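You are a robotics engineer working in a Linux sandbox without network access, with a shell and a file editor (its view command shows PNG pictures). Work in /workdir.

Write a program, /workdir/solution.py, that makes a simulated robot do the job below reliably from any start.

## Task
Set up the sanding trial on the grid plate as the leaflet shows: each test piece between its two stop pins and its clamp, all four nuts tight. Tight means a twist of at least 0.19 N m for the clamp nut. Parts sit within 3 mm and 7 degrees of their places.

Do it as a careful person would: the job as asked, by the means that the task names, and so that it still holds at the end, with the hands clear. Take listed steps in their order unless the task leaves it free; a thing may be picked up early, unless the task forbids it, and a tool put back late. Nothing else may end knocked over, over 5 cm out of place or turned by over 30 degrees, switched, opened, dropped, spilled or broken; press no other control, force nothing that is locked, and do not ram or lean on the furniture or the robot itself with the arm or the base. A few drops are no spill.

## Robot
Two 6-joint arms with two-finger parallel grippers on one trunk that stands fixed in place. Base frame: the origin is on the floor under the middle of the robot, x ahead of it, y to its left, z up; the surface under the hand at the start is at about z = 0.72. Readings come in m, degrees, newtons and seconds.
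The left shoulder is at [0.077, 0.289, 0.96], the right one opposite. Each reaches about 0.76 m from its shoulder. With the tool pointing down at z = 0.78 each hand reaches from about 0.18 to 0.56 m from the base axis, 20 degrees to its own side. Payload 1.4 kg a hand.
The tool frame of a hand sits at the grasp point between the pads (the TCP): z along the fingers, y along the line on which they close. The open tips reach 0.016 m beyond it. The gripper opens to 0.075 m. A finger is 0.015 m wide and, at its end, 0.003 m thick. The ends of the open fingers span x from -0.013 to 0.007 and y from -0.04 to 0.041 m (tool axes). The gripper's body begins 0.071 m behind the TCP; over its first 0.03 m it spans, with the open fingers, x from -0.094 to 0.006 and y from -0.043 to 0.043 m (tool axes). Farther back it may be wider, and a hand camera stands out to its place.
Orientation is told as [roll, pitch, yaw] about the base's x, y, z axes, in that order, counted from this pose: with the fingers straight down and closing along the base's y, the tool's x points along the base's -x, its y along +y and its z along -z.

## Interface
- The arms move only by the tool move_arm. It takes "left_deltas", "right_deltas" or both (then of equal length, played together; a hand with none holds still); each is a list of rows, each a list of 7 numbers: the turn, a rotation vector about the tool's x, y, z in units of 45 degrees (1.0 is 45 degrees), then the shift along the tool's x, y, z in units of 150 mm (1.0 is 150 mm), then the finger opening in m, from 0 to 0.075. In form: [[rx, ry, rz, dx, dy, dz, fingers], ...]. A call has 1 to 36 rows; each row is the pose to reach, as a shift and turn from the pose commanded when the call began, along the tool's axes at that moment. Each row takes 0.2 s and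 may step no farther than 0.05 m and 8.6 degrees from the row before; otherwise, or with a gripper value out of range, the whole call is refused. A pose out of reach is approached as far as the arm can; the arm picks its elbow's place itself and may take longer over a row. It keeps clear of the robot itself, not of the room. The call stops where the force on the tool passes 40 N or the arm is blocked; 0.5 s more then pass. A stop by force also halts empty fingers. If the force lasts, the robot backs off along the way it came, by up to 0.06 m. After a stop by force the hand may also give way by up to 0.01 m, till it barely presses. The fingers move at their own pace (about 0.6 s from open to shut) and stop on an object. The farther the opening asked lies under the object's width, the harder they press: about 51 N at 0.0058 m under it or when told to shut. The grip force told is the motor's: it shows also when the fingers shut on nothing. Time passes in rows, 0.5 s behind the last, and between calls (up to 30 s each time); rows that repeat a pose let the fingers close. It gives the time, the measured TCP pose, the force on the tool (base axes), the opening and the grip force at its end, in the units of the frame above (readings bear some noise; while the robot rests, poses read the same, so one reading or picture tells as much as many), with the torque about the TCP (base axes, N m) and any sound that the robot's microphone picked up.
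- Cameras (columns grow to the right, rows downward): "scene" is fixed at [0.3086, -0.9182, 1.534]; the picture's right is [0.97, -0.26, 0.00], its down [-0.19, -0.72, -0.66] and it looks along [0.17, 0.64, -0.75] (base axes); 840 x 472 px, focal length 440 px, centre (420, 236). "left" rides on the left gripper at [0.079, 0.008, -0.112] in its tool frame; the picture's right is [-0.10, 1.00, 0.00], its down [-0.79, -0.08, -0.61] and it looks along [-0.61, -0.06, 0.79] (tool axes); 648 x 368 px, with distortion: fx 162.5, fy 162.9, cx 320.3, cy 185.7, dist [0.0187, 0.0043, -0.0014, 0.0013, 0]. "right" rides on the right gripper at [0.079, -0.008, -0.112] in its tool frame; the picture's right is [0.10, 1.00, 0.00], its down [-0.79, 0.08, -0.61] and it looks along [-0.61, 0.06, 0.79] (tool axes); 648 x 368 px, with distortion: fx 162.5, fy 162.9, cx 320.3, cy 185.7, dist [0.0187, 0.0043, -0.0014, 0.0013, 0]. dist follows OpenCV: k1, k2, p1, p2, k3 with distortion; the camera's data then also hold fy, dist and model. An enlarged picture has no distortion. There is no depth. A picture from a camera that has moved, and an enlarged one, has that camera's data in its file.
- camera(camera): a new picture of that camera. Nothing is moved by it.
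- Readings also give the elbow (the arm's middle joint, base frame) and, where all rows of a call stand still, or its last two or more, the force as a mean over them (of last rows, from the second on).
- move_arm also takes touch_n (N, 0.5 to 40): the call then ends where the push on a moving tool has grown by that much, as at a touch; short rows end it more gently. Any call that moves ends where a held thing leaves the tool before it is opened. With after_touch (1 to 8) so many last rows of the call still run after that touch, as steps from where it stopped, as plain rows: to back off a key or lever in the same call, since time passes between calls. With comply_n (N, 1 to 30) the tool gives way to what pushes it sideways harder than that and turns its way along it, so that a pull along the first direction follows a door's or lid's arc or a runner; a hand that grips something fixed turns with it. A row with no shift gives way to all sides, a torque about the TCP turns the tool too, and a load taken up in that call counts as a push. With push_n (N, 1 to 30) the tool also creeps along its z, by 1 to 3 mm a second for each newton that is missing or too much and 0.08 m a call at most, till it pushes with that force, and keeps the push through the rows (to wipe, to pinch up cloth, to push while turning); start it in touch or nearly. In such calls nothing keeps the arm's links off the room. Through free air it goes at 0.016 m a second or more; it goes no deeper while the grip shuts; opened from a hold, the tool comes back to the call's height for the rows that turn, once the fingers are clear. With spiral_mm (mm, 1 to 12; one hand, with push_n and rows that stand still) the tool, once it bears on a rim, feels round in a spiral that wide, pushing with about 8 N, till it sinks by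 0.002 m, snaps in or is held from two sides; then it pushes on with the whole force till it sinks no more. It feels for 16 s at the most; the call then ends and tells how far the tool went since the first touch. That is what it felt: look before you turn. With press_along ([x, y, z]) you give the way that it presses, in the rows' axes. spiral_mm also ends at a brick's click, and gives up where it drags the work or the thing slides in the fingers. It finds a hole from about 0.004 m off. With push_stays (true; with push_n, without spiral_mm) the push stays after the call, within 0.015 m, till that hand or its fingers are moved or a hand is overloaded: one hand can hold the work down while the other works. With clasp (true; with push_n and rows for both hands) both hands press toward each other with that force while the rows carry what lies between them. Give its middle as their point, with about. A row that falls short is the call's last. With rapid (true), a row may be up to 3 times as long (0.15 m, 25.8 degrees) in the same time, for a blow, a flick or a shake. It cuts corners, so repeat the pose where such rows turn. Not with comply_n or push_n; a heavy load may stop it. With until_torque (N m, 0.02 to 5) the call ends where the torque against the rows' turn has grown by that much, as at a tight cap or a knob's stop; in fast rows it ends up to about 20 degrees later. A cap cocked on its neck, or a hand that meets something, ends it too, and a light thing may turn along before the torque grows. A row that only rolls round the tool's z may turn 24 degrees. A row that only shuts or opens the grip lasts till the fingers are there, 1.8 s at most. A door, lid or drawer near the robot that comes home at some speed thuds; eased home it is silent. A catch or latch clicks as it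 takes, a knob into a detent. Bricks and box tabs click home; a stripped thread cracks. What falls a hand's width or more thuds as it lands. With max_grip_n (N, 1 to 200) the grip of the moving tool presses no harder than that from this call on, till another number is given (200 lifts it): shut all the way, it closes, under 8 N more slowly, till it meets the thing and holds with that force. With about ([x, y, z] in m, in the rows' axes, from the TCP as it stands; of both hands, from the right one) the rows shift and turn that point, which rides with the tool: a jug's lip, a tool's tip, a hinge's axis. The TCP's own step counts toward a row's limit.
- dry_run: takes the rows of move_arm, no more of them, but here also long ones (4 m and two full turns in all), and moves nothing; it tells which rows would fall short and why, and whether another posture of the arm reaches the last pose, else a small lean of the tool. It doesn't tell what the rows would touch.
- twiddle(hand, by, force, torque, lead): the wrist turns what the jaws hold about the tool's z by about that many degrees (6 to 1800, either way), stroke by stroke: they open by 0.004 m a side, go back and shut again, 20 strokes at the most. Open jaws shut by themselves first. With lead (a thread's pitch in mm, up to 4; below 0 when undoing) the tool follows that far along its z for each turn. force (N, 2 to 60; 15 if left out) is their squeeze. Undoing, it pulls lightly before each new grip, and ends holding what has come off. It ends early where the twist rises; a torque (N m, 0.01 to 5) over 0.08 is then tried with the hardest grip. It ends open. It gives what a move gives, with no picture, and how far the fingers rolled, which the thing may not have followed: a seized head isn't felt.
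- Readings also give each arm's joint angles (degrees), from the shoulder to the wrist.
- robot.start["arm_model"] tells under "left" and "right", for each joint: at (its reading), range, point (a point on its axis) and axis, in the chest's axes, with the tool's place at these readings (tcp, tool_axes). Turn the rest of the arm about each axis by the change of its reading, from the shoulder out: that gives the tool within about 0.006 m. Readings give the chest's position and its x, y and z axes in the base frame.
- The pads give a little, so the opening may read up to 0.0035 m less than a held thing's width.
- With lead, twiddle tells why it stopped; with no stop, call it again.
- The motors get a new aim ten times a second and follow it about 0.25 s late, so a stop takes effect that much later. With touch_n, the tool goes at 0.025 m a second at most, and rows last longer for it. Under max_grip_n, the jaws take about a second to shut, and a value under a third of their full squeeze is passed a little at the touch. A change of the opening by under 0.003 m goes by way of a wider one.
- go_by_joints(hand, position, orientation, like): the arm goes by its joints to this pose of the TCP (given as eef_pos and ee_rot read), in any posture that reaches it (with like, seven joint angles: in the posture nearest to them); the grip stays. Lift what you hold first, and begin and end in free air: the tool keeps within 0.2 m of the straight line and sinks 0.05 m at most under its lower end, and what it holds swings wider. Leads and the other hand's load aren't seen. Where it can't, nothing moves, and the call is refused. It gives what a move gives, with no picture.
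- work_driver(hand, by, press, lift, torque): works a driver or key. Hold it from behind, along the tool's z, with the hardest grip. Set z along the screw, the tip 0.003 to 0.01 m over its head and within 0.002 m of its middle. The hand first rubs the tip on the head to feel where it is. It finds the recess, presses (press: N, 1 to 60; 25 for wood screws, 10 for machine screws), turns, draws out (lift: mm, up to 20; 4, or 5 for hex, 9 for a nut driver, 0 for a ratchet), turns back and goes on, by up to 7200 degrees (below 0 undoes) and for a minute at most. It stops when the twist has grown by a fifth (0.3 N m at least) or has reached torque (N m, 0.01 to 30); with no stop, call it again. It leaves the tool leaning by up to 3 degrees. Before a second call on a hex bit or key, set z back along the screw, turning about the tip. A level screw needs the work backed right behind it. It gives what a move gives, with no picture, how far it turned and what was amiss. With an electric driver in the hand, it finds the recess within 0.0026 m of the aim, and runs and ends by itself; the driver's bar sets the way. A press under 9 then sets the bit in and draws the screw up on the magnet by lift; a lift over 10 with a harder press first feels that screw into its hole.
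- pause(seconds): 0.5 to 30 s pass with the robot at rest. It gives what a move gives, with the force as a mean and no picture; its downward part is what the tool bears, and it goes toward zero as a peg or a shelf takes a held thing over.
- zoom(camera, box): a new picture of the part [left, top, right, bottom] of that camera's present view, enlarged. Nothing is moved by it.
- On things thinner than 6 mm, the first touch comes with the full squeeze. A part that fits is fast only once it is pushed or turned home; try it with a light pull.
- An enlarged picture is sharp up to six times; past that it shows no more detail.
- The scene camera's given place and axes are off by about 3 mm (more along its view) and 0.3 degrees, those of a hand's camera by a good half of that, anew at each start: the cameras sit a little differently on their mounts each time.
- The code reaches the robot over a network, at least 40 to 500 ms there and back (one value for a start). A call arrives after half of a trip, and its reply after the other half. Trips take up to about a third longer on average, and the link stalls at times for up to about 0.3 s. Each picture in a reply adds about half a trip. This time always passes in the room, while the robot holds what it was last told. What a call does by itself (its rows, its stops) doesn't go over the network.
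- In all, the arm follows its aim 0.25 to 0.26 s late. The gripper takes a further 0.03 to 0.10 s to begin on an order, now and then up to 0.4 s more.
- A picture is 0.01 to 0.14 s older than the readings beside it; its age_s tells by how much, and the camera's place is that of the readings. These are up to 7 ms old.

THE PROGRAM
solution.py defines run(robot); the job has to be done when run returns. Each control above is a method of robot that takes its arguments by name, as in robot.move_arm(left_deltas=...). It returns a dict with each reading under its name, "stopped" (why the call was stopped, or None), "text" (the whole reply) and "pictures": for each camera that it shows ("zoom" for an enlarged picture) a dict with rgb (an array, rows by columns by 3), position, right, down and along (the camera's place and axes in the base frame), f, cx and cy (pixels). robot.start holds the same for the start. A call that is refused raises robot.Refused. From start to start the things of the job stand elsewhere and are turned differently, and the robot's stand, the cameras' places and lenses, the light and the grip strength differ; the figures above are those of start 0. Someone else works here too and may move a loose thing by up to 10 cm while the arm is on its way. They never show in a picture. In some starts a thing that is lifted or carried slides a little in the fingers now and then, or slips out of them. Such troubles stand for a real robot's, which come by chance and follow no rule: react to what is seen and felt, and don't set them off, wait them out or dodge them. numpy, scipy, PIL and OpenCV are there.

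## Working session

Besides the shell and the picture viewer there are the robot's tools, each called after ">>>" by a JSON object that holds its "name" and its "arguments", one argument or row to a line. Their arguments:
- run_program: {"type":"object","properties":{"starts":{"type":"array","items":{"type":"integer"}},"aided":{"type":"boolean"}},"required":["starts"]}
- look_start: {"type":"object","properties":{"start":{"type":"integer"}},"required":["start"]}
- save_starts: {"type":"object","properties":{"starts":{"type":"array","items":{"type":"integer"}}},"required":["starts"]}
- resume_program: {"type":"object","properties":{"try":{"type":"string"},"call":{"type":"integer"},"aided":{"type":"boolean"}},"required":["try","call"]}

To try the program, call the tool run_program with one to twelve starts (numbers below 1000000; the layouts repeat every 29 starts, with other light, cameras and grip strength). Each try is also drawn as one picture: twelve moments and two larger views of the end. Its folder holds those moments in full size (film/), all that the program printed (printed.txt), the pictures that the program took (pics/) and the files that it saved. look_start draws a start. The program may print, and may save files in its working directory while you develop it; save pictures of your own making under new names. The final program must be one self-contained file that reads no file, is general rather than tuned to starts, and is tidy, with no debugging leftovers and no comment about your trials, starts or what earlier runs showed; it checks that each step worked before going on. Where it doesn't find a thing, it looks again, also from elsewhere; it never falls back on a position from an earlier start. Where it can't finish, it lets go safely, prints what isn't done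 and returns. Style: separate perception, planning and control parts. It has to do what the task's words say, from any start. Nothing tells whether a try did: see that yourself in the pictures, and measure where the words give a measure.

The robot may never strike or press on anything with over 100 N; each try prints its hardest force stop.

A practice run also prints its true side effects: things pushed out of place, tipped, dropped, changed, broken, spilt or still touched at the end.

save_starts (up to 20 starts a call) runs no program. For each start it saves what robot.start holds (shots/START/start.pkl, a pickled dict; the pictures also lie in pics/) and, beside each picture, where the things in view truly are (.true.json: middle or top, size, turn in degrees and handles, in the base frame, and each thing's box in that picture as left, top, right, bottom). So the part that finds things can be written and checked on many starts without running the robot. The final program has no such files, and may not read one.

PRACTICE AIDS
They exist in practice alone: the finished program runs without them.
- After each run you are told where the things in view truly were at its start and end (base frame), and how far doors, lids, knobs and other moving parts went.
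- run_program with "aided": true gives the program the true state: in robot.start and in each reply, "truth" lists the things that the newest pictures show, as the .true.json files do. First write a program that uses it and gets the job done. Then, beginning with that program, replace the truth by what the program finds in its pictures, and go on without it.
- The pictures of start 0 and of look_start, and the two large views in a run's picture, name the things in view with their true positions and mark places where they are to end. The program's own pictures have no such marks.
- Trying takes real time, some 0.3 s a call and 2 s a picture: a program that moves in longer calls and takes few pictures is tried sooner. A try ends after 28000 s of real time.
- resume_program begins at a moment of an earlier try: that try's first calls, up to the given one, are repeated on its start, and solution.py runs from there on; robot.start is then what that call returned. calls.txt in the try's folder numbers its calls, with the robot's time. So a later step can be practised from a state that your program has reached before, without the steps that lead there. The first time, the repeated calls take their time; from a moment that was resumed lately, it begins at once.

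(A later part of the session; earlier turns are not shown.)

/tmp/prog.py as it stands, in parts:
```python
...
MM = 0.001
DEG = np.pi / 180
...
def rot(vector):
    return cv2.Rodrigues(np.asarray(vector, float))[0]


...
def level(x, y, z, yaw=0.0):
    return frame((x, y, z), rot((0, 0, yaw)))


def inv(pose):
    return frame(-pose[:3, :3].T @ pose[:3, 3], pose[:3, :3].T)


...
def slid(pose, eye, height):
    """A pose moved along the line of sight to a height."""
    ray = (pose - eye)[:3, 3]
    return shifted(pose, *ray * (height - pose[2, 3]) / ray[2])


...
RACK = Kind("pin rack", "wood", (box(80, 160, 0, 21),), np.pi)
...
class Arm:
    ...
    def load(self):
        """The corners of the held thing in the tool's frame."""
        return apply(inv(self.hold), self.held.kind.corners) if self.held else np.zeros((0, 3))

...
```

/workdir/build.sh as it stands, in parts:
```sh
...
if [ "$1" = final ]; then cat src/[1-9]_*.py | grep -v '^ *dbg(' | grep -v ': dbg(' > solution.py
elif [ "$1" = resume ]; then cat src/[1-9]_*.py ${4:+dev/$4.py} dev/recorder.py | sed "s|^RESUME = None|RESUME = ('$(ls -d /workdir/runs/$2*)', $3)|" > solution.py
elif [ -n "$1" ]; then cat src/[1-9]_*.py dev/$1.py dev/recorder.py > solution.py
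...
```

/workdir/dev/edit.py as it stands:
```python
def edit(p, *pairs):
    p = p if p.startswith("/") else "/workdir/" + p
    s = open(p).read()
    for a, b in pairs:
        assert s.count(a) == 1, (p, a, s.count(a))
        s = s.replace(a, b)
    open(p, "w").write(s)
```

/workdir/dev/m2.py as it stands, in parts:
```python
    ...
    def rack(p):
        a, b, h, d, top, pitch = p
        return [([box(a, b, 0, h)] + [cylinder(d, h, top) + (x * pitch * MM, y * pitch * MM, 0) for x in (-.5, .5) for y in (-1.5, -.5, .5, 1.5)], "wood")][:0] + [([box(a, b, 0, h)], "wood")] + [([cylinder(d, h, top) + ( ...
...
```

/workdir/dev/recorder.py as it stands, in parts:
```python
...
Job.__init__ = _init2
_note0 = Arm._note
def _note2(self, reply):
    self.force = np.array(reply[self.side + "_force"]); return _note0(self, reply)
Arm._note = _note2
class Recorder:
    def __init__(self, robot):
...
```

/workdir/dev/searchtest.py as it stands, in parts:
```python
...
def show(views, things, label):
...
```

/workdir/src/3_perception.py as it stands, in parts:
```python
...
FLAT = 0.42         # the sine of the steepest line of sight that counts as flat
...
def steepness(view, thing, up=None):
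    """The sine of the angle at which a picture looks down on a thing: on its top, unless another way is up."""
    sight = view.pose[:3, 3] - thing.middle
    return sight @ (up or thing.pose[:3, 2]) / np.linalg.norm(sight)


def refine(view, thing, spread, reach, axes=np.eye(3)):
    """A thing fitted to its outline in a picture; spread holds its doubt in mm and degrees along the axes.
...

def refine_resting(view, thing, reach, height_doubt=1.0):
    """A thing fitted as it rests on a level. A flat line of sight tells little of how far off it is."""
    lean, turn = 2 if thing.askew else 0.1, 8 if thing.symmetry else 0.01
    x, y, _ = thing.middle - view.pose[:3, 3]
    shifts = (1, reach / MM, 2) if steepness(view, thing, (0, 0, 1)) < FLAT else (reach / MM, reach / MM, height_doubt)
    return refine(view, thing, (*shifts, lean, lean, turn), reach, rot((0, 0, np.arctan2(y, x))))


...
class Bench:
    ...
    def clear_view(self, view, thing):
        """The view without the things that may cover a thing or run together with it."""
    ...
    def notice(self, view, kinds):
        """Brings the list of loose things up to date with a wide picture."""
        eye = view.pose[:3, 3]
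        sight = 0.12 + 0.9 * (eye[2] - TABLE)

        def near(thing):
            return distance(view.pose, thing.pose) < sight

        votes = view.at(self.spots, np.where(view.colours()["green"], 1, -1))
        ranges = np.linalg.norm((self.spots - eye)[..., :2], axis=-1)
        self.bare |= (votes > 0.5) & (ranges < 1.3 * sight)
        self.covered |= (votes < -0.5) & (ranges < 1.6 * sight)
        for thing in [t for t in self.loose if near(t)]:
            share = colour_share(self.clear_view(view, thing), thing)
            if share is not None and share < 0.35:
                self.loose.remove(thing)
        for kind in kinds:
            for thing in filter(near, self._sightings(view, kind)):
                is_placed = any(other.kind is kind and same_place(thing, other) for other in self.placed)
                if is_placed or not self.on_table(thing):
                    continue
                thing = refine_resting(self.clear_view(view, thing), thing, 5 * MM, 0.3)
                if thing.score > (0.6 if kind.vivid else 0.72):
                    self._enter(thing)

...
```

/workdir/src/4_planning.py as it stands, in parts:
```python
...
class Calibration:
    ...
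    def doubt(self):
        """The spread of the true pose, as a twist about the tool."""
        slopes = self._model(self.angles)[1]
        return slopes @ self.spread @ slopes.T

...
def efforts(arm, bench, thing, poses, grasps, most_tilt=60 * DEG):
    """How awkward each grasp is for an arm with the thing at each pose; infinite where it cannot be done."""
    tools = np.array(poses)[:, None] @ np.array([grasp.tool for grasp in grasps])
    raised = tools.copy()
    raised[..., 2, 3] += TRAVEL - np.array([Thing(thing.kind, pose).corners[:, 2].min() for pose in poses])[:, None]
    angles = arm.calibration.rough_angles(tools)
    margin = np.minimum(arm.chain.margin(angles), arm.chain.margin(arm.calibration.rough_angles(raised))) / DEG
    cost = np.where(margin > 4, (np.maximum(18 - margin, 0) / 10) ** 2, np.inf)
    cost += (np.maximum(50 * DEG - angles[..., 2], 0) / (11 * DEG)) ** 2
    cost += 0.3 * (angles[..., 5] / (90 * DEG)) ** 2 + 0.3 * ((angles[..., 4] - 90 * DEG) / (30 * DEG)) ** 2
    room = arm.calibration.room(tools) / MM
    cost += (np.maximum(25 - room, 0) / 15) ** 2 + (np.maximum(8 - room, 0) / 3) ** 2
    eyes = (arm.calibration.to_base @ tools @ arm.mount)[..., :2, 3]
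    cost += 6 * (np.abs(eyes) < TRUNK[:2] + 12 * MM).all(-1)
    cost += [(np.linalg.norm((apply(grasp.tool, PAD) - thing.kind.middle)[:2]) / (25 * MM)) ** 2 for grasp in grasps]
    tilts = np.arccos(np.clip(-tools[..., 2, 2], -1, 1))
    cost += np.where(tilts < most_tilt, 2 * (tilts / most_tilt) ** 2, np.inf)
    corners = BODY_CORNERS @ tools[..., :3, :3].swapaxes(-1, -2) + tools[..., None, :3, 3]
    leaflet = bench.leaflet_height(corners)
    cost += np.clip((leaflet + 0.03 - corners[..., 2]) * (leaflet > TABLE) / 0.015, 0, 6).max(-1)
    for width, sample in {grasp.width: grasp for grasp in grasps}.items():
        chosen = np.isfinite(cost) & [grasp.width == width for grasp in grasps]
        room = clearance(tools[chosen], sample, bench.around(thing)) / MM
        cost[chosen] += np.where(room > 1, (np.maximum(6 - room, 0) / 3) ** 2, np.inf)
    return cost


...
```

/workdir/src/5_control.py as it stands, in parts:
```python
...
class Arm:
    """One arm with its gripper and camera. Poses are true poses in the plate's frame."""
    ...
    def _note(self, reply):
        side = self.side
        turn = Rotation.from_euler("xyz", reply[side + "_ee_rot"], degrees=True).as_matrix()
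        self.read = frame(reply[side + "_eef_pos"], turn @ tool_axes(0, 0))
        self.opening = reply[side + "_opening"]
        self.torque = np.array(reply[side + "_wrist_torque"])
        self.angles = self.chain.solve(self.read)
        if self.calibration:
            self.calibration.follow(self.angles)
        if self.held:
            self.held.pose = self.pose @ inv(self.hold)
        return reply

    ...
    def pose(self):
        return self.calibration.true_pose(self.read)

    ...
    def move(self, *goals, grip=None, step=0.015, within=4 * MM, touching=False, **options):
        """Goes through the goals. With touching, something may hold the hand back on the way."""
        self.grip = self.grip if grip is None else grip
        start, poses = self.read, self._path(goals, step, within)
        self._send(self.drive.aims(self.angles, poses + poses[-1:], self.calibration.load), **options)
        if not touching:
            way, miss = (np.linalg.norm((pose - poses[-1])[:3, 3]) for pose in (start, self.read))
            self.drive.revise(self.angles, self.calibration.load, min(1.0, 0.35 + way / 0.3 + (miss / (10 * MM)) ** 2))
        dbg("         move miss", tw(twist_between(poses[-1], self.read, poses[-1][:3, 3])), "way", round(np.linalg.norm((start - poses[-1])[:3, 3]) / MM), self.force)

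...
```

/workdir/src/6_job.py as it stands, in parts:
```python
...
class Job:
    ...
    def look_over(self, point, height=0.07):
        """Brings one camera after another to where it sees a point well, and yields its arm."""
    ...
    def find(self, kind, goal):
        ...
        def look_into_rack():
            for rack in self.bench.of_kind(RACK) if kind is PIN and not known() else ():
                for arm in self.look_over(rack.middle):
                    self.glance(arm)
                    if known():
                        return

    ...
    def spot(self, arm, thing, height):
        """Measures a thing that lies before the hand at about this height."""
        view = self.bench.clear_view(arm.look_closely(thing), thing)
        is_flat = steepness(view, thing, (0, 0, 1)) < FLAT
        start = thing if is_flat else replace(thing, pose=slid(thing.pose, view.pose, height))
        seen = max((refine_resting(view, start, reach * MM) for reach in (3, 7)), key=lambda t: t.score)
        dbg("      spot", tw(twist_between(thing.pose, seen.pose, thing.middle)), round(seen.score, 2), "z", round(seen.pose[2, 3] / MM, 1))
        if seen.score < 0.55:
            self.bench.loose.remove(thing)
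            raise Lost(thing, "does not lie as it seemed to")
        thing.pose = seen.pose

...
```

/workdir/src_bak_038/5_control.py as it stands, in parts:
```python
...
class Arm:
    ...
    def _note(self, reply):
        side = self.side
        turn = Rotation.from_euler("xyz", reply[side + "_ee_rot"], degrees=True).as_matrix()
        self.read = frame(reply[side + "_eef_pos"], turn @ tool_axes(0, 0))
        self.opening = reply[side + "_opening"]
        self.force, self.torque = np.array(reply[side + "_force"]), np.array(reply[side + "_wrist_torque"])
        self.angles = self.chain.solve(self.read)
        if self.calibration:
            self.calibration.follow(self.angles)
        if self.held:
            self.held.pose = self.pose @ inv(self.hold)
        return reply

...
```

```bash
cd /workdir; cat > dev/creep.py <<'EOF'
"""creep.py RUN: how far the camera of each picture is from where the last move left it"""
import sys, pickle, glob, numpy as np
from scipy.spatial.transform import Rotation
np.set_printoptions(precision=1, suppress=True, linewidth=200)
def fr(p, R):
    T = np.eye(4); T[:3, :3] = R; T[:3, 3] = p; return T
def read(r, s): return fr(r[s + "_eef_pos"], Rotation.from_euler("xyz", r[s + "_ee_rot"], degrees=True).as_matrix() @ np.diag([-1., 1, -1]))
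def cam(p): return fr(p["position"], np.stack([p[k] for k in ("right", "down", "along")], 1))
for folder in sorted(glob.glob("/workdir/runs/" + sys.argv[1] + "*")):
    f = open(folder + "/calls.pkl", "rb"); last = pickle.load(f)
    mount = {s: np.linalg.inv(read(last, s)) @ cam(last["pictures"][s]) for s in ("left", "right")}
    n = 0; D = []
    while True:
        try: name, kw, r = pickle.load(f)
        except EOFError: break
        n += 1
        if not isinstance(r, dict): continue
        if name == "move_arm": last = r
        if name in ("zoom", "camera"):
            s = kw["camera"]; T = cam(r["pictures"]["zoom" if name == "zoom" else s]) @ np.linalg.inv(mount[s]); L = read(last, s)
            d = (T - L)[:3, 3] * 1e3; D.append(np.linalg.norm(d))
            if n == 3: print([k for k in r])
            if D[-1] > 1.5: print("  ", n, d, Rotation.from_matrix(T[:3, :3] @ L[:3, :3].T).as_rotvec() * 57.3, last[s + "_joint angles"][3], last[s + "_force"])
    print(folder[-12:], len(D), np.percentile(D, [50, 75, 90, 97, 99, 100]))
EOF
python3 dev/creep.py 045 | tail -40
```

```text
   898 [1.9 0.  0.2] [-0.1 -0.1 -0.1] 122.9 [-2.5, -1.3, 1.1]
   906 [1.4 0.6 0. ] [-0. -0.  0.] 122.7 [1.6, 1.6, -0.6]
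   907 [1.4 0.6 0. ] [-0. -0.  0.] 122.7 [1.6, 1.6, -0.6]
   915 [1.6 1.5 0.2] [-0.1 -0.   0. ] 122.9 [-0.3, 0.7, -1.5]
   916 [1.6 1.5 0.2] [-0.1 -0.   0. ] 122.9 [-0.3, 0.7, -1.5]
   924 [ 1.5  0.8 -0.2] [-0. -0.  0.] 122.4 [1.6, 0.8, -2.0]
   925 [ 1.5  0.8 -0.2] [-0. -0.  0.] 122.4 [1.6, 0.8, -2.0]
   933 [1.7 0.9 0.2] [-0.1  0.   0. ] 122.9 [-0.1, 0.7, -1.7]
   934 [1.7 0.9 0.2] [-0.1  0.   0. ] 122.9 [-0.1, 0.7, -1.7]
   942 [1.6 1.1 0.4] [-0. -0. -0.] 123.0 [0.5, 0.9, -0.6]
   943 [1.6 1.1 0.4] [-0. -0. -0.] 123.0 [0.5, 0.9, -0.6]
   951 [1.4 1.  0.1] [-0. -0. -0.] 122.9 [0.8, 0.8, -0.9]
   952 [1.4 1.  0.1] [-0. -0. -0.] 122.9 [0.8, 0.8, -0.9]
   960 [1.3 1.  0.2] [-0.1  0.  -0. ] 122.8 [1.0, 1.4, -1.0]
   961 [1.3 1.  0.2] [-0.1  0.  -0. ] 122.8 [1.0, 1.4, -1.0]
   980 [ 1.8 -0.4  0.6] [-0.1 -0.1 -0. ] 41.5 [-15.2, 6.9, 2.2]
   986 [1.7 1.3 0.4] [-0.  -0.1  0.1] 129.5 [2.6, 0.2, -0.7]
   987 [1.8 1.  0.1] [-0.  -0.1  0.1] 129.5 [2.6, 0.2, -0.7]
   989 [1.6 0.6 0.1] [-0.  0. -0.] 130.8 [0.4, 0.0, 1.5]
   991 [1.5 0.7 0.3] [-0.  0.  0.] 131.2 [0.0, 1.5, 1.3]
   1001 [ 1.5  0.8 -0.1] [-0.1 -0.  -0. ] 125.8 [-0.7, -1.3, 0.9]
   1002 [ 1.5  0.8 -0.1] [-0.1 -0.  -0. ] 125.8 [-0.7, -1.3, 0.9]
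   1010 [1.5 0.4 0.2] [-0.1  0.   0. ] 126.6 [2.4, 1.3, -1.1]
   1011 [1.5 0.4 0.2] [-0.1  0.   0. ] 126.6 [2.4, 1.3, -1.1]
   1030 [ 1.6  0.6 -0.2] [-0.1 -0.  -0. ] 126.7 [3.5, 0.5, -1.7]
   1031 [ 1.5  0.5 -0.2] [-0.1 -0.  -0. ] 126.7 [3.5, 0.5, -1.7]
   1039 [1.4 0.6 0.2] [-0. -0.  0.] 126.3 [0.3, 0.3, 0.1]
   1040 [1.4 0.6 0.2] [-0. -0.  0.] 126.3 [0.3, 0.3, 0.1]
   1072 [1.6 1.5 0.1] [-0.  -0.1  0.1] 127.1 [-0.5, 0.0, -1.9]
   1073 [1.9 0.7 0.1] [-0.  -0.1  0. ] 127.1 [-0.5, 0.0, -1.9]
   1081 [1.5 0.3 0. ] [-0.1  0.   0. ] 126.8 [5.4, 2.9, -2.3]
   1094 [ 0.9 -1.3  0.6] [-0.  -0.1 -0.1] 48.6 [-13.9, 7.0, 0.5]
   1095 [ 1.  -1.3  0.6] [-0.  -0.1 -0.1] 48.6 [-13.9, 7.0, 0.5]
   1107 [1.5 0.3 0.2] [-0.1 -0.  -0. ] 126.2 [1.8, -0.2, -1.6]
   1108 [1.5 0.3 0.2] [-0.1 -0.  -0. ] 126.2 [1.8, -0.2, -1.6]
   1110 [1.5 0.6 0.1] [-0. -0.  0.] 127.5 [-1.4, -0.1, 0.0]
   1112 [ 1.5  0.4 -0. ] [-0.   0.   0.1] 127.6 [-0.8, 0.5, 1.0]
   1142 [ 1.4  0.5 -0.1] [-0. -0. -0.] 123.1 [1.9, 0.0, -1.1]
   1143 [ 1.4  0.5 -0.1] [-0. -0. -0.] 123.1 [1.9, 0.0, -1.1]
/045_start56 440 [0.7 1.3 1.8 2.1 3.4 5.9]
```

```bash
cd /workdir; python3 dev/creep.py 045 | awk 'NR==1 || ($1>165 && $1<200) || 0' | cut -c1-400; python3 - <<'EOF'
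import pickle
f=open('/workdir/runs/045_start56/calls.pkl','rb'); pickle.load(f)
for n in range(1,178):
    name,kw,r=pickle.load(f)
    if n in (173,176): print(name, [k for k in r], r['text'][:900], {k:v for k,v in list(r['pictures'].values())[0].items() if k!='rgb'})
EOF
python3 dev/creep.py 042 | grep -v "^  "
```

```text
['stopped', 'text', '2.24 times; it has an f, cx and cy of its own', 'pictures']
   176 [-2.1  2.  -3.7] [0.3 0.5 0. ] 30.1 [-15.4, 6.4, 1.7]
   185 [-0.9  1.  -2.5] [0.2 0.3 0.1] 39.1 [10.6, -5.0, 0.8]
   187 [ 1.6 -0.2  2.8] [-0.2 -0.4  0.1] 32.9 [-12.4, 5.6, -1.6]
camera ['stopped', 'text', 'taken', 'pictures'] taken {'position': array([ 0.5138, -0.5166,  0.8489]), 'right': array([ 0.4083,  0.9116, -0.0479]), 'down': array([ 0.2411, -0.0571,  0.9688]), 'along': array([ 0.8804, -0.4071, -0.2432]), 'f': 162.5, 'cx': 320.3, 'cy': 185.7, 'fy': 162.9, 'dist': array([ 0.0187,  0.0043, -0.0014,  0.0013,  0.    ]), 'model': 'radial', 'age_s': 0.032}
zoom ['stopped', 'text', '6.01 times; it has an f, cx and cy of its own', 'pictures'] 6.01 times; it has an f, cx and cy of its own {'position': array([ 0.5202, -0.5164,  0.8273]), 'right': array([ 0.4057,  0.9128, -0.047 ]), 'down': array([ 0.2523, -0.0624,  0.9656]), 'along': array([ 0.8785, -0.4037, -0.2557]), 'f': 977.0, 'cx': 320.2, 'cy': 443.6, 'age_s': 0.034}
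['stopped', 'text', '2.23 times; it has an f, cx and cy of its own', 'pictures']
/042_start22 382 [0.9 1.8 2.1 2.6 2.8 3.2]
['stopped', 'text', '2.24 times; it has an f, cx and cy of its own', 'pictures']
/042_start23 199 [0.7 0.9 1.1 2.1 2.2 2.6]
['stopped', 'text', '2.24 times; it has an f, cx and cy of its own', 'pictures']
/042_start24 232 [0.8 1.  1.2 1.3 1.8 2.7]
['stopped', 'text', '2.23 times; it has an f, cx and cy of its own', 'pictures']
/042_start25 496 [ 0.9  2.   2.5  2.7  4.2 14.5]
['stopped', 'text', '2.24 times; it has an f, cx and cy of its own', 'pictures']
/042_start27 166 [1.1 1.3 1.6 2.1 2.3 3.4]
```

```bash
cd /workdir; cat > dev/creep2.py <<'EOF'
import sys, pickle, glob, numpy as np
from scipy.spatial.transform import Rotation
np.set_printoptions(precision=2, suppress=True, linewidth=200)
def fr(p, R):
    T = np.eye(4); T[:3, :3] = R; T[:3, 3] = p; return T
def read(r, s): return fr(r[s + "_eef_pos"], Rotation.from_euler("xyz", r[s + "_ee_rot"], degrees=True).as_matrix() @ np.diag([-1., 1, -1]))
def cam(p): return fr(p["position"], np.stack([p[k] for k in ("right", "down", "along")], 1))
for folder in sorted(glob.glob("/workdir/runs/" + sys.argv[1] + "*")):
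    f = open(folder + "/calls.pkl", "rb"); last = pickle.load(f)
    mount = {s: np.linalg.inv(read(last, s)) @ cam(last["pictures"][s]) for s in ("left", "right")}
    n = 0; D = []; prev = None; P = []; still = False
    while True:
        try: name, kw, r = pickle.load(f)
        except EOFError: break
        n += 1
        if not isinstance(r, dict): continue
        if name == "move_arm": last = r; prev = None
        if name in ("zoom", "camera") and kw["camera"] == "right":
            s = kw["camera"]; T = cam(r["pictures"]["zoom" if name == "zoom" else s]) @ np.linalg.inv(mount[s]); L = read(last, s)
            M = np.linalg.inv(L) @ T
            D.append(np.r_[n, M[:3, 3] * 1e3, Rotation.from_matrix(M[:3, :3]).as_rotvec() * 57.3, (T - L)[:3, 3] * 1e3, np.array(last[s + "_joint angles"])[[0, 3, 6]], np.linalg.norm(last[s + "_force"])])
            if prev is not None: P.append((T - prev)[:3, 3] * 1e3)
            prev = T
    D = np.array(D); med = np.median(D[:, 1:7], 0); R = np.linalg.norm(D[:, 1:4] - med[:3], axis=1)
    print(folder[-12:], len(D), "median", med, "resid", np.percentile(R, [25, 50, 75, 90, 97, 99, 100]), "pic-pic", np.percentile(np.linalg.norm(P, axis=1), [50, 90, 99]))
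    if "v" in sys.argv:
        for d in D[::len(D) // 30]: print(d)
EOF
python3 dev/creep2.py 045 v; python3 dev/creep2.py 042
```

```text
/045_start56 418 median [-0.08  0.22  0.05 -0.03  0.01 -0.01] resid [0.38 0.65 1.55 1.99 2.29 3.14 5.87] pic-pic [0.01 0.15 2.76]
[ 15.    -0.12   0.73  -0.14  -0.06   0.05  -0.04   0.09   0.73   0.16  16.4  109.3   16.     2.12]
[ 40.    -0.06   0.57   0.14  -0.09  -0.02  -0.03   0.35   0.47  -0.05 -23.2   56.5    0.2    4.59]
[ 66.    -0.96  -1.2   -0.06   0.06   0.    -0.08   1.07   1.1    0.14  41.8   61.9  -55.5    5.45]
[101.     0.26   0.16   0.55  -0.11   0.05  -0.     0.27   0.08  -0.56 -26.8   38.9   -6.2    2.22]
[136.    -0.42   0.37   0.27  -0.05  -0.01  -0.03   0.39   0.49   0.05  23.6   87.4    8.2    0.97]
[169.    -0.16   0.16   0.77  -0.06  -0.02   0.01   0.58   0.33  -0.44  20.5  100.5    4.7    1.2 ]
[205.     0.83   0.84   0.35  -0.01   0.01  -0.02   0.34   0.88  -0.8  -23.    47.4   16.7    5.44]
[238.    -0.36   0.22   0.89  -0.08  -0.01   0.     0.81   0.46  -0.33   8.4  121.3   -4.2    3.09]
[268.    -0.32   0.49   0.49  -0.06  -0.06  -0.04   0.57   0.49  -0.13   2.4  134.9    2.8    1.96]
[298.    -0.3    0.67   0.01  -0.1   -0.05   0.     0.48   0.49   0.25 -19.9   52.1    5.8    3.27]
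[332.    -0.     0.54   0.5   -0.14   0.04  -0.02   0.52   0.44  -0.29  -9.5  135.9    3.7    2.52]
[361.    -0.17   0.41   0.76  -0.09  -0.04   0.     0.72   0.41  -0.3  -21.   136.   -12.8    1.53]
[393.    -0.23   0.53   0.71  -0.07  -0.02  -0.03   0.71   0.54  -0.22 -20.7  135.   -12.9    1.51]
[424.    -0.09   0.51  -0.17  -0.05  -0.03  -0.01   0.09   0.49   0.2   21.8   49.5   22.4    1.75]
[453.    -0.28  -0.32  -0.01   0.02   0.04   0.02   0.27  -0.32   0.06  12.4   89.9   12.7    1.14]
[487.    -0.43   0.     0.02   0.03  -0.01  -0.05   0.41   0.12   0.    36.2   45.3   19.8    3.41]
[516.     0.04   0.51   0.57  -0.03   0.02  -0.01   0.42   0.49  -0.43  57.2   46.5   61.     4.27]
[583.    -0.49   0.23  -0.1   -0.06   0.02  -0.     0.46   0.23   0.18 -13.4   92.1  -12.8    1.58]
[606.     0.02   0.51  -0.04   0.03  -0.02   0.03  -0.04   0.51   0.03 -32.7  122.3  -34.8    1.36]
[636.     0.15   0.19   0.23   0.     0.04  -0.03  -0.08   0.22  -0.24 -45.5   88.3  -28.1    1.58]
[666.    -0.08   0.03  -0.07   0.02  -0.     0.03   0.08   0.02   0.07 -28.6   64.9  -24.7    4.  ]
[697.     0.94   1.41   0.98  -0.18   0.33  -0.08  -0.89   1.38  -1.06 -36.7   60.5  -36.4   10.78]
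[724.    -0.51   0.12   0.    -0.02  -0.02  -0.03   0.4    0.34   0.02  27.1   68.9   -0.1    4.32]
[740.     0.09   0.38  -0.14   0.02  -0.05  -0.05   0.01   0.39   0.14 -14.7   83.4    0.2    2.29]
[ 781.      0.56   -1.83   -0.11   -0.07    0.03   -0.04    1.48    1.2     0.23   38.2   111.9  -108.      2.44]
[ 840.      0.5    -1.78   -0.18    0.     -0.     -0.01    1.39    1.19    0.3    38.1   112.4  -108.3     2.59]
[ 889.      0.49   -1.49    0.25   -0.03    0.02   -0.04    1.45    0.64   -0.15   24.8   121.9  -107.2     1.2 ]
[ 951.      0.25   -1.72   -0.01    0.      0.06    0.02    1.45    0.96    0.11   24.5   122.9  -107.3     1.45]
[1001.     -0.11   -1.74    0.17   -0.02    0.06    0.04    1.54    0.83   -0.06    8.1   125.8  -106.6     1.73]
[1061.     -0.     -0.78   -0.27   -0.04    0.09    0.05    0.69    0.32    0.31    7.9   126.7  -106.6     7.49]
[1112.     -0.05   -1.59    0.08   -0.01    0.04   -0.06    1.55    0.37   -0.01   -4.8   127.6  -107.3     1.37]
[1171.     -0.51   -1.4    -0.16   -0.03   -0.06   -0.01    1.31    0.69    0.23   -9.6   122.7  -107.3     3.59]
[1218.      0.19    0.58   -0.06   -0.06   -0.     -0.     -0.03    0.61    0.06  -14.9    83.4     0.2     1.56]
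/042_start22 346 median [-0.16  0.05  0.29  0.02  0.01  0.04] resid [0.36 0.83 1.74 2.04 2.51 2.7  3.01] pic-pic [0.01 0.22 0.65]
/042_start23 193 median [-0.27  0.39  0.15 -0.03  0.01 -0.06] resid [0.31 0.48 0.66 1.16 1.64 1.95 2.19] pic-pic [0.09 0.25 1.08]
/042_start24 164 median [-0.21  0.06  0.76  0.01  0.04 -0.01] resid [0.31 0.49 0.65 0.87 1.32 2.01 2.39] pic-pic [0.06 0.28 0.84]
/042_start25 454 median [ 0.26 -0.47 -0.04 -0.03 -0.01 -0.02] resid [ 0.56  0.91  1.82  2.13  2.42  4.42 14.44] pic-pic [0.01 0.1  2.17]
/042_start27 160 median [-0.62 -0.03 -0.41 -0.03  0.02  0.01] resid [0.45 0.67 0.96 1.39 2.04 2.14 2.88] pic-pic [0.02 0.29 0.42]
```

```bash
cd /workdir; cat > dev/creep3.py <<'EOF'
import sys, pickle, glob, numpy as np
from scipy.spatial.transform import Rotation
np.set_printoptions(precision=2, suppress=True, linewidth=200)
def fr(p, R):
    T = np.eye(4); T[:3, :3] = R; T[:3, 3] = p; return T
def read(r, s): return fr(r[s + "_eef_pos"], Rotation.from_euler("xyz", r[s + "_ee_rot"], degrees=True).as_matrix() @ np.diag([-1., 1, -1]))
def cam(p): return fr(p["position"], np.stack([p[k] for k in ("right", "down", "along")], 1))
ALL = []
for folder in [f for a in sys.argv[1:] for f in sorted(glob.glob("/workdir/runs/" + a + "*"))]:
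    f = open(folder + "/calls.pkl", "rb"); last = pickle.load(f)
    A, y, info = [], [], []; n = 0; first = True
    while True:
        try: name, kw, r = pickle.load(f)
        except EOFError: break
        n += 1
        if not isinstance(r, dict): continue
        if name == "move_arm": last = r; first = True; rows = len(list(kw.values())[0])
        if name in ("zoom", "camera") and kw["camera"] == "right" and n > 2:
            s = "right"; C = cam(r["pictures"]["zoom" if name == "zoom" else s]); L = read(last, s)
            A.append(np.c_[L[:3, :3], np.eye(3)]); y.append((C - L)[:3, 3] * 1e3); info.append((n, last[s + "_joint angles"][3], np.linalg.norm(last[s + "_force"]), first, rows)); first = False
    A, y, info = np.array(A), np.array(y), np.array(info); w = np.ones(len(A))
    for _ in range(6):
        x = np.linalg.lstsq((A * w[:, None, None]).reshape(-1, 6), (y * w[:, None]).ravel(), rcond=None)[0]
        R = np.linalg.norm(A @ x - y, axis=1); w = 1 / (1 + (R / 0.4) ** 2)
    print(folder[-12:], x, np.percentile(R, [25, 50, 75, 90, 97, 99, 100]))
    ALL.append(np.c_[info, R])
D = np.concatenate(ALL)
for lo, hi in ((0, 35), (35, 45), (45, 55), (55, 70), (70, 90), (90, 120), (120, 170)):
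    k = (D[:, 1] >= lo) & (D[:, 1] < hi); print("elbow", lo, hi, k.sum(), np.percentile(D[k, 5], [50, 75, 90, 97, 100]))
for lo, hi in ((0, 2), (2, 4), (4, 6), (6, 9), (9, 13), (13, 50)):
    k = (D[:, 2] >= lo) & (D[:, 2] < hi); print("force", lo, hi, k.sum(), np.percentile(D[k, 5], [50, 75, 90, 97, 100]))
EOF
python3 dev/creep3.py 045 042 039_start3
```

```text
/045_start56 [  79.4    -7.77 -112.03    0.59    0.92    0.53] [0.2  0.28 0.4  0.73 1.28 2.29 4.4 ]
/042_start22 [  78.93   -7.73 -112.33   -1.1    -1.03    0.78] [0.2  0.29 0.4  0.5  0.74 0.89 1.03]
/042_start23 [  79.     -7.71 -112.4     0.1    -1.19    0.57] [0.18 0.27 0.38 0.51 0.77 0.93 0.98]
/042_start24 [  79.     -7.69 -112.37    1.08    0.16    0.56] [0.21 0.27 0.37 0.48 0.72 1.01 1.73]
/042_start25 [  78.96   -7.73 -112.35    1.4    -0.44    0.75] [ 0.19  0.26  0.38  0.55  1.03  2.72 10.17]
/042_start27 [  78.98   -7.72 -112.35   -1.02   -0.8     0.65] [0.22 0.29 0.41 0.64 1.3  1.81 2.02]
/039_start31 [  78.95   -7.74 -112.48    0.91   -1.1     0.55] [0.21 0.28 0.39 0.61 1.14 1.68 1.8 ]
/039_start33 [  78.96   -7.73 -112.37    1.36   -0.16    0.67] [0.19 0.28 0.39 0.56 0.82 1.43 2.51]
/039_start35 [  78.96   -7.75 -112.45   -0.64    1.09    0.56] [0.18 0.26 0.38 0.52 0.75 1.04 2.01]
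/039_start36 [  78.97   -7.75 -112.43   -1.27    0.56    0.62] [0.2  0.28 0.4  0.57 0.85 1.06 1.19]
elbow 0 35 8 [ 1.32  2.54  5.26  8.7  10.17]
elbow 35 45 156 [0.31 0.48 1.16 2.77 6.42]
elbow 45 55 337 [ 0.28  0.43  0.65  1.   10.06]
elbow 55 70 299 [0.27 0.39 0.66 1.14 2.23]
elbow 70 90 413 [0.28 0.37 0.5  0.78 1.69]
elbow 90 120 842 [0.28 0.4  0.57 0.86 1.8 ]
elbow 120 170 1145 [0.27 0.37 0.49 0.79 1.78]
force 0 2 1312 [0.26 0.34 0.44 0.64 2.04]
force 2 4 1179 [0.27 0.37 0.49 0.77 2.01]
force 4 6 376 [0.31 0.44 0.61 0.86 1.96]
force 6 9 176 [ 0.43  0.69  0.85  0.97 10.17]
force 9 13 87 [0.53 0.85 1.6  2.04 4.4 ]
force 13 50 70 [ 0.7   1.19  2.69  5.04 10.06]
```

```bash
cd /workdir; cat dev/show.py | head -40; python3 dev/show.py 045_start56 58 62 >/dev/null; python3 - <<'EOF'
import cv2
im=cv2.imread('/workdir/pics/show.png'); print(im.shape)
a=im[40:240,180:480]; b=im[40:240,648+180:648+480]
cv2.imwrite('/workdir/pics/show2.png', cv2.resize(cv2.hconcat([a,b]),None,fx=2.3,fy=2.3,interpolation=cv2.INTER_CUBIC))
EOF
```

```text
"""show.py RUN call call ... : replays a try with its own source and draws the fits made on these pictures."""
import sys; sys.path.insert(0,'/workdir/dev')
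from replay import *
import io, contextlib
def collect(folder, want, current="current" in sys.argv):
    m = program() if current else program(source=folder + "/solution.py")
    got = {}; m.DEBUG["out"] = open("/tmp/show.txt", "w")
    look, refine = m.Arm.look, m.refine
    def look2(self, *a, **k):
        v = look(self, *a, **k); v.n = m.DEBUG["n"]
        if want(v.n): got[v.n] = {"view": v, "fits": [], "tool": self.pose, "opening": self.opening, "arm": self}
        return v
    def refine2(view, thing, *a, **k):
        r = refine(view, thing, *a, **k)
        if getattr(view, "n", None) in got: got[view.n]["fits"].append((view, m.Thing(thing.kind, thing.pose.copy()), m.Thing(r.kind, r.pose.copy(), r.score)))
        return r
    m.Arm.look, m.refine = look2, refine2
    return m, got
if __name__ == "__main__":
    folder = sorted(glob.glob("/workdir/runs/" + sys.argv[1] + "*"))[0]; calls = [int(a) for a in sys.argv[2:] if a.isdigit()]
    m, got = collect(folder, lambda n: n in calls)
    with contextlib.redirect_stdout(io.StringIO()):
        try: m._run(Replay(folder, m.DEBUG, stop=max(calls)))
        except (End, m.Trouble) as e: pass
    ims = []
    for n in calls:
        if n not in got: print("no picture at", n); continue
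        g = got[n]; v = g["view"]; im = draw(v, [], gamma=.65)
        if "raw" not in sys.argv:
            hid = g["fits"][-1][0].hidden if len(g["fits"]) == 1 else v.hidden
            cv2.drawContours(im, cv2.findContours(hid, cv2.RETR_LIST, cv2.CHAIN_APPROX_NONE)[0], -1, (0, 200, 255), 1)
            for vv, a, b in g["fits"]:
                draw(vv, a.solids, im, colour=(255, 255, 0)); draw(vv, b.solids, im, colour=(255, 0, 255) if b.score > .55 else (255, 0, 0))
        if "studs" in sys.argv: draw(v, [t.solids[0] for t in m.Bench().studs], im, colour=(0, 255, 0))
        cv2.putText(im, str(n) + (" %.2f" % g["fits"][0][2].score if len(g["fits"]) == 1 else ""), (5, 20), 0, 0.7, (255, 255, 0), 2); ims.append(im)
    sheet(ims, 2 if len(ims) > 1 else 1, "show")
(368, 1296, 3)
```

View /workdir/pics/show2.png

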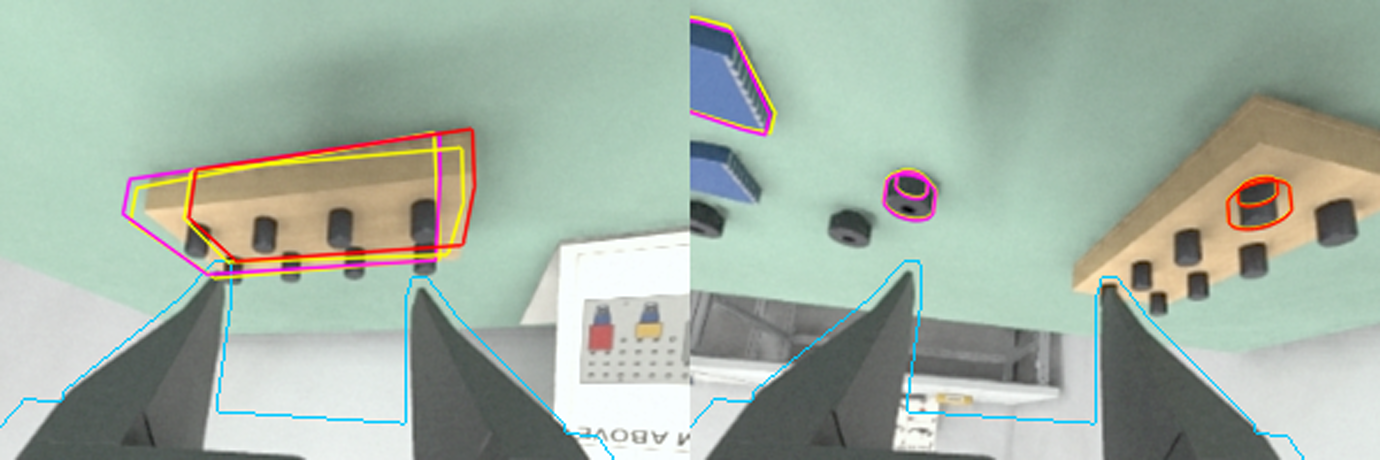

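```bash
cd /workdir; cat > /tmp/e6.py <<'EOF'
import sys; sys.path.insert(0,'/workdir/dev')
from edit import edit
edit("src/3_perception.py",
('''def refine_resting(view, thing, reach, height_doubt=1.0):
    """A thing fitted as it rests on a level. A flat line of sight tells little of how far off it is."""
    lean, turn = 2 if thing.askew else 0.1, 8 if thing.symmetry else 0.01
    x, y, _ = thing.middle - view.pose[:3, 3]
    shifts = (1, reach / MM, 2) if steepness(view, thing, (0, 0, 1)) < FLAT else (reach / MM, reach / MM, height_doubt)
    return refine(view, thing, (*shifts, lean, lean, turn), reach, rot((0, 0, np.arctan2(y, x))))
''', '''def refine_resting(view, thing, doubt):
    """A thing fitted as it rests on a level, with its doubt in mm away from the camera, sideways and up."""
    lean, turn = 2 if thing.askew else 0.1, 8 if thing.symmetry else 0.01
    x, y, _ = thing.middle - view.pose[:3, 3]
    return refine(view, thing, (*doubt, lean, lean, turn), doubt[1] * MM, rot((0, 0, np.arctan2(y, x))))
'''),
('''                thing = refine_resting(self.clear_view(view, thing), thing, 5 * MM, 0.3)
''', '''                clear = self.clear_view(view, thing)
                thing = max((refine_resting(clear, thing, (reach, reach, 0.3)) for reach in (5, 18)[:1 + (kind is RACK)]),
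                            key=lambda fitted: fitted.score)
'''),
)
edit("src/6_job.py",
('''        """Measures a thing that lies before the hand at about this height."""''',
 '''        """Measures a thing that lies before the hand at about this height. A flat view cannot tell how far off."""'''),
('''        is_flat = steepness(view, thing, (0, 0, 1)) < FLAT
        start = thing if is_flat else replace(thing, pose=slid(thing.pose, view.pose, height))
        seen = max((refine_resting(view, start, reach * MM) for reach in (3, 7)), key=lambda t: t.score)
''', '''        if steepness(view, thing, (0, 0, 1)) < FLAT:
            start, doubts = thing, ((1, 3, 2), (1, 7, 2))
        else:
            start, doubts = replace(thing, pose=slid(thing.pose, view.pose, height)), ((3, 3, 1), (7, 7, 1))
        seen = max((refine_resting(view, start, doubt) for doubt in doubts), key=lambda t: t.score)
'''),
("for arm in self.look_over(rack.middle):", "for arm in self.look_over(rack.middle, 0.12):"),
)
edit("src/4_planning.py", ("cost += (np.maximum(50 * DEG - angles[..., 2], 0) / (11 * DEG)) ** 2", "cost += (np.maximum(52 * DEG - angles[..., 2], 0) / (10 * DEG)) ** 2"))
edit("src/5_control.py",
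('''        self.torque = np.array(reply[side + "_wrist_torque"])
''', '''        self.force, self.torque = np.array(reply[side + "_force"]), np.array(reply[side + "_wrist_torque"])
'''),
('''        if not touching:
            way, miss''', '''        if not touching:
            if np.linalg.norm(self.force) > 7:      # in free air, such a reading means that the arm still swings
                self._note(self.robot.pause(seconds=0.5))
            way, miss'''),
)
edit("dev/recorder.py", ('''_note0 = Arm._note
def _note2(self, reply):
    self.force = np.array(reply[self.side + "_force"]); return _note0(self, reply)
Arm._note = _note2
''', ''))
EOF
python3 /tmp/e6.py; ./build.sh; cat dev/replay.py | head -60; grep -n "!!" runs/045_start56/dbg.txt | cut -c1-150; grep -n "STEP brass" runs/045_start56/dbg.txt
```

```text
"""Replays a recorded try against the present source, offline."""
import pickle, sys, cv2, numpy as np, glob, os
def unpack(o):
    if isinstance(o, dict):
        return {k: (cv2.imdecode(np.frombuffer(v[1], np.uint8), cv2.IMREAD_COLOR) if k == "rgb" else unpack(v)) for k, v in o.items()}
    return o
def records(path):
    with open(path, "rb") as f:
        while True:
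            try: yield pickle.load(f)
            except EOFError: return
class End(BaseException): pass
class Refused(Exception): pass
class Replay:
    Refused = Refused
    def __init__(self, folder, debug, stop=None, hook=None):
        self.it = records(folder + "/calls.pkl"); self.start = unpack(next(self.it)); self.n = 0; self.debug = debug; self.stop = stop
        self.pics = {}; self.hook = hook
    def __getattr__(self, name):
        def call(**kw):
            if self.stop is not None and self.n >= self.stop: raise End("stop")
            try: n, k, r = next(self.it)
            except StopIteration: raise End("end of record")
            self.n += 1; self.debug["n"] = self.n
            if n != name: raise End(f"call {self.n}: recorded {n}, now {name}")
            if isinstance(r, str): raise Refused(r)
            r = unpack(r); self.debug["t"] = r.get("time_s", self.debug["t"]); self.debug["last"] = r
            return r
        return call
def program(extra=None, source=None):
    text = open(source).read() if source else "".join(open(f).read() for f in sorted(glob.glob("/workdir/src/[1-9]_*.py")) + ([f"/workdir/dev/{extra}.py"] if extra else []) + ["/workdir/dev/recorder.py"])
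    open("/tmp/prog.py", "w").write(text)
    import types
    m = types.ModuleType("prog"); sys.modules["prog"] = m
    exec(compile(text, "/tmp/prog.py", "exec"), m.__dict__)
    return m
def rgb_of(view): return np.clip(np.exp(view.log) - 6, 0, 255).astype(np.uint8)
def draw(view, solids, im=None, k=1, colour=(255, 0, 255), gamma=1.0):
    if im is None:
        im = cv2.resize((255 * (rgb_of(view) / 255.) ** gamma).astype(np.uint8), None, fx=k, fy=k, interpolation=cv2.INTER_CUBIC)
    for s in solids:
        p = np.clip((view.pixels(s) + 0.5) * k - 0.5, -5000, 5000)
        cv2.polylines(im, [cv2.convexHull(np.round(p * 16).astype(np.int32))], True, colour, 1, cv2.LINE_AA, shift=4)
    return im
def sheet(ims, cols, name):
    h = max(i.shape[0] for i in ims); w = max(i.shape[1] for i in ims)
    out = np.zeros((h * -(-len(ims) // cols), w * cols, 3), np.uint8)
    for n, i in enumerate(ims): out[n // cols * h:n // cols * h + i.shape[0], n % cols * w:n % cols * w + i.shape[1]] = i
    cv2.imwrite(f"/workdir/pics/{name}.png", out[:, :, ::-1])
if __name__ == "__main__":
    m = program()
    try: m._run(Replay(sys.argv[1], m.DEBUG))
    except End as e: print("END", e)
365:#178 389s !! the right arm was stopped in row 3 (right hand): the force on the tool passed its limit at 40 N (the readings are from after the stop
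370:#180 393s !! the right arm was stopped in row 6 (right hand): the force on the tool passed its limit at 40 N (the readings are from after the stop
413:#185 397s !! the stop pin does not lie as it seemed to
1301:#518 857s !! the lacquered test piece slipped out of the fingers
1133:#454 769s STEP brass test piece C
```

```bash
cd /workdir; ls; wc -l src/*.py; cat build.sh; ls runs | tail -5
```

```text
build.sh
dev
pics
runs
shots
solution.py
src
src_bak_021
src_bak_027
src_bak_028
src_bak_031
src_bak_033
src_bak_035
src_bak_036
src_bak_038
src_bak_039
src_bak_041
src_bak_044
start0
   112 src/1_geometry.py
   142 src/2_parts.py
   654 src/3_perception.py
   439 src/4_planning.py
   302 src/5_control.py
   586 src/6_job.py
  2235 total
#!/bin/bash
# build.sh [experiment] -> development build; build.sh resume RUN CALL; build.sh final -> the clean program
cd /workdir
if [ "$1" = final ]; then cat src/[1-9]_*.py | grep -v '^ *dbg(' | grep -v ': dbg(' > solution.py
elif [ "$1" = resume ]; then cat src/[1-9]_*.py ${4:+dev/$4.py} dev/recorder.py | sed "s|^RESUME = None|RESUME = ('$(ls -d /workdir/runs/$2*)', $3)|" > solution.py
elif [ -n "$1" ]; then cat src/[1-9]_*.py dev/$1.py dev/recorder.py > solution.py
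else cat src/[1-9]_*.py dev/recorder.py > solution.py; fi
python3 -m py_compile solution.py && rm -rf __pycache__
042_start24
042_start25
042_start27
044_start24
045_start56
```

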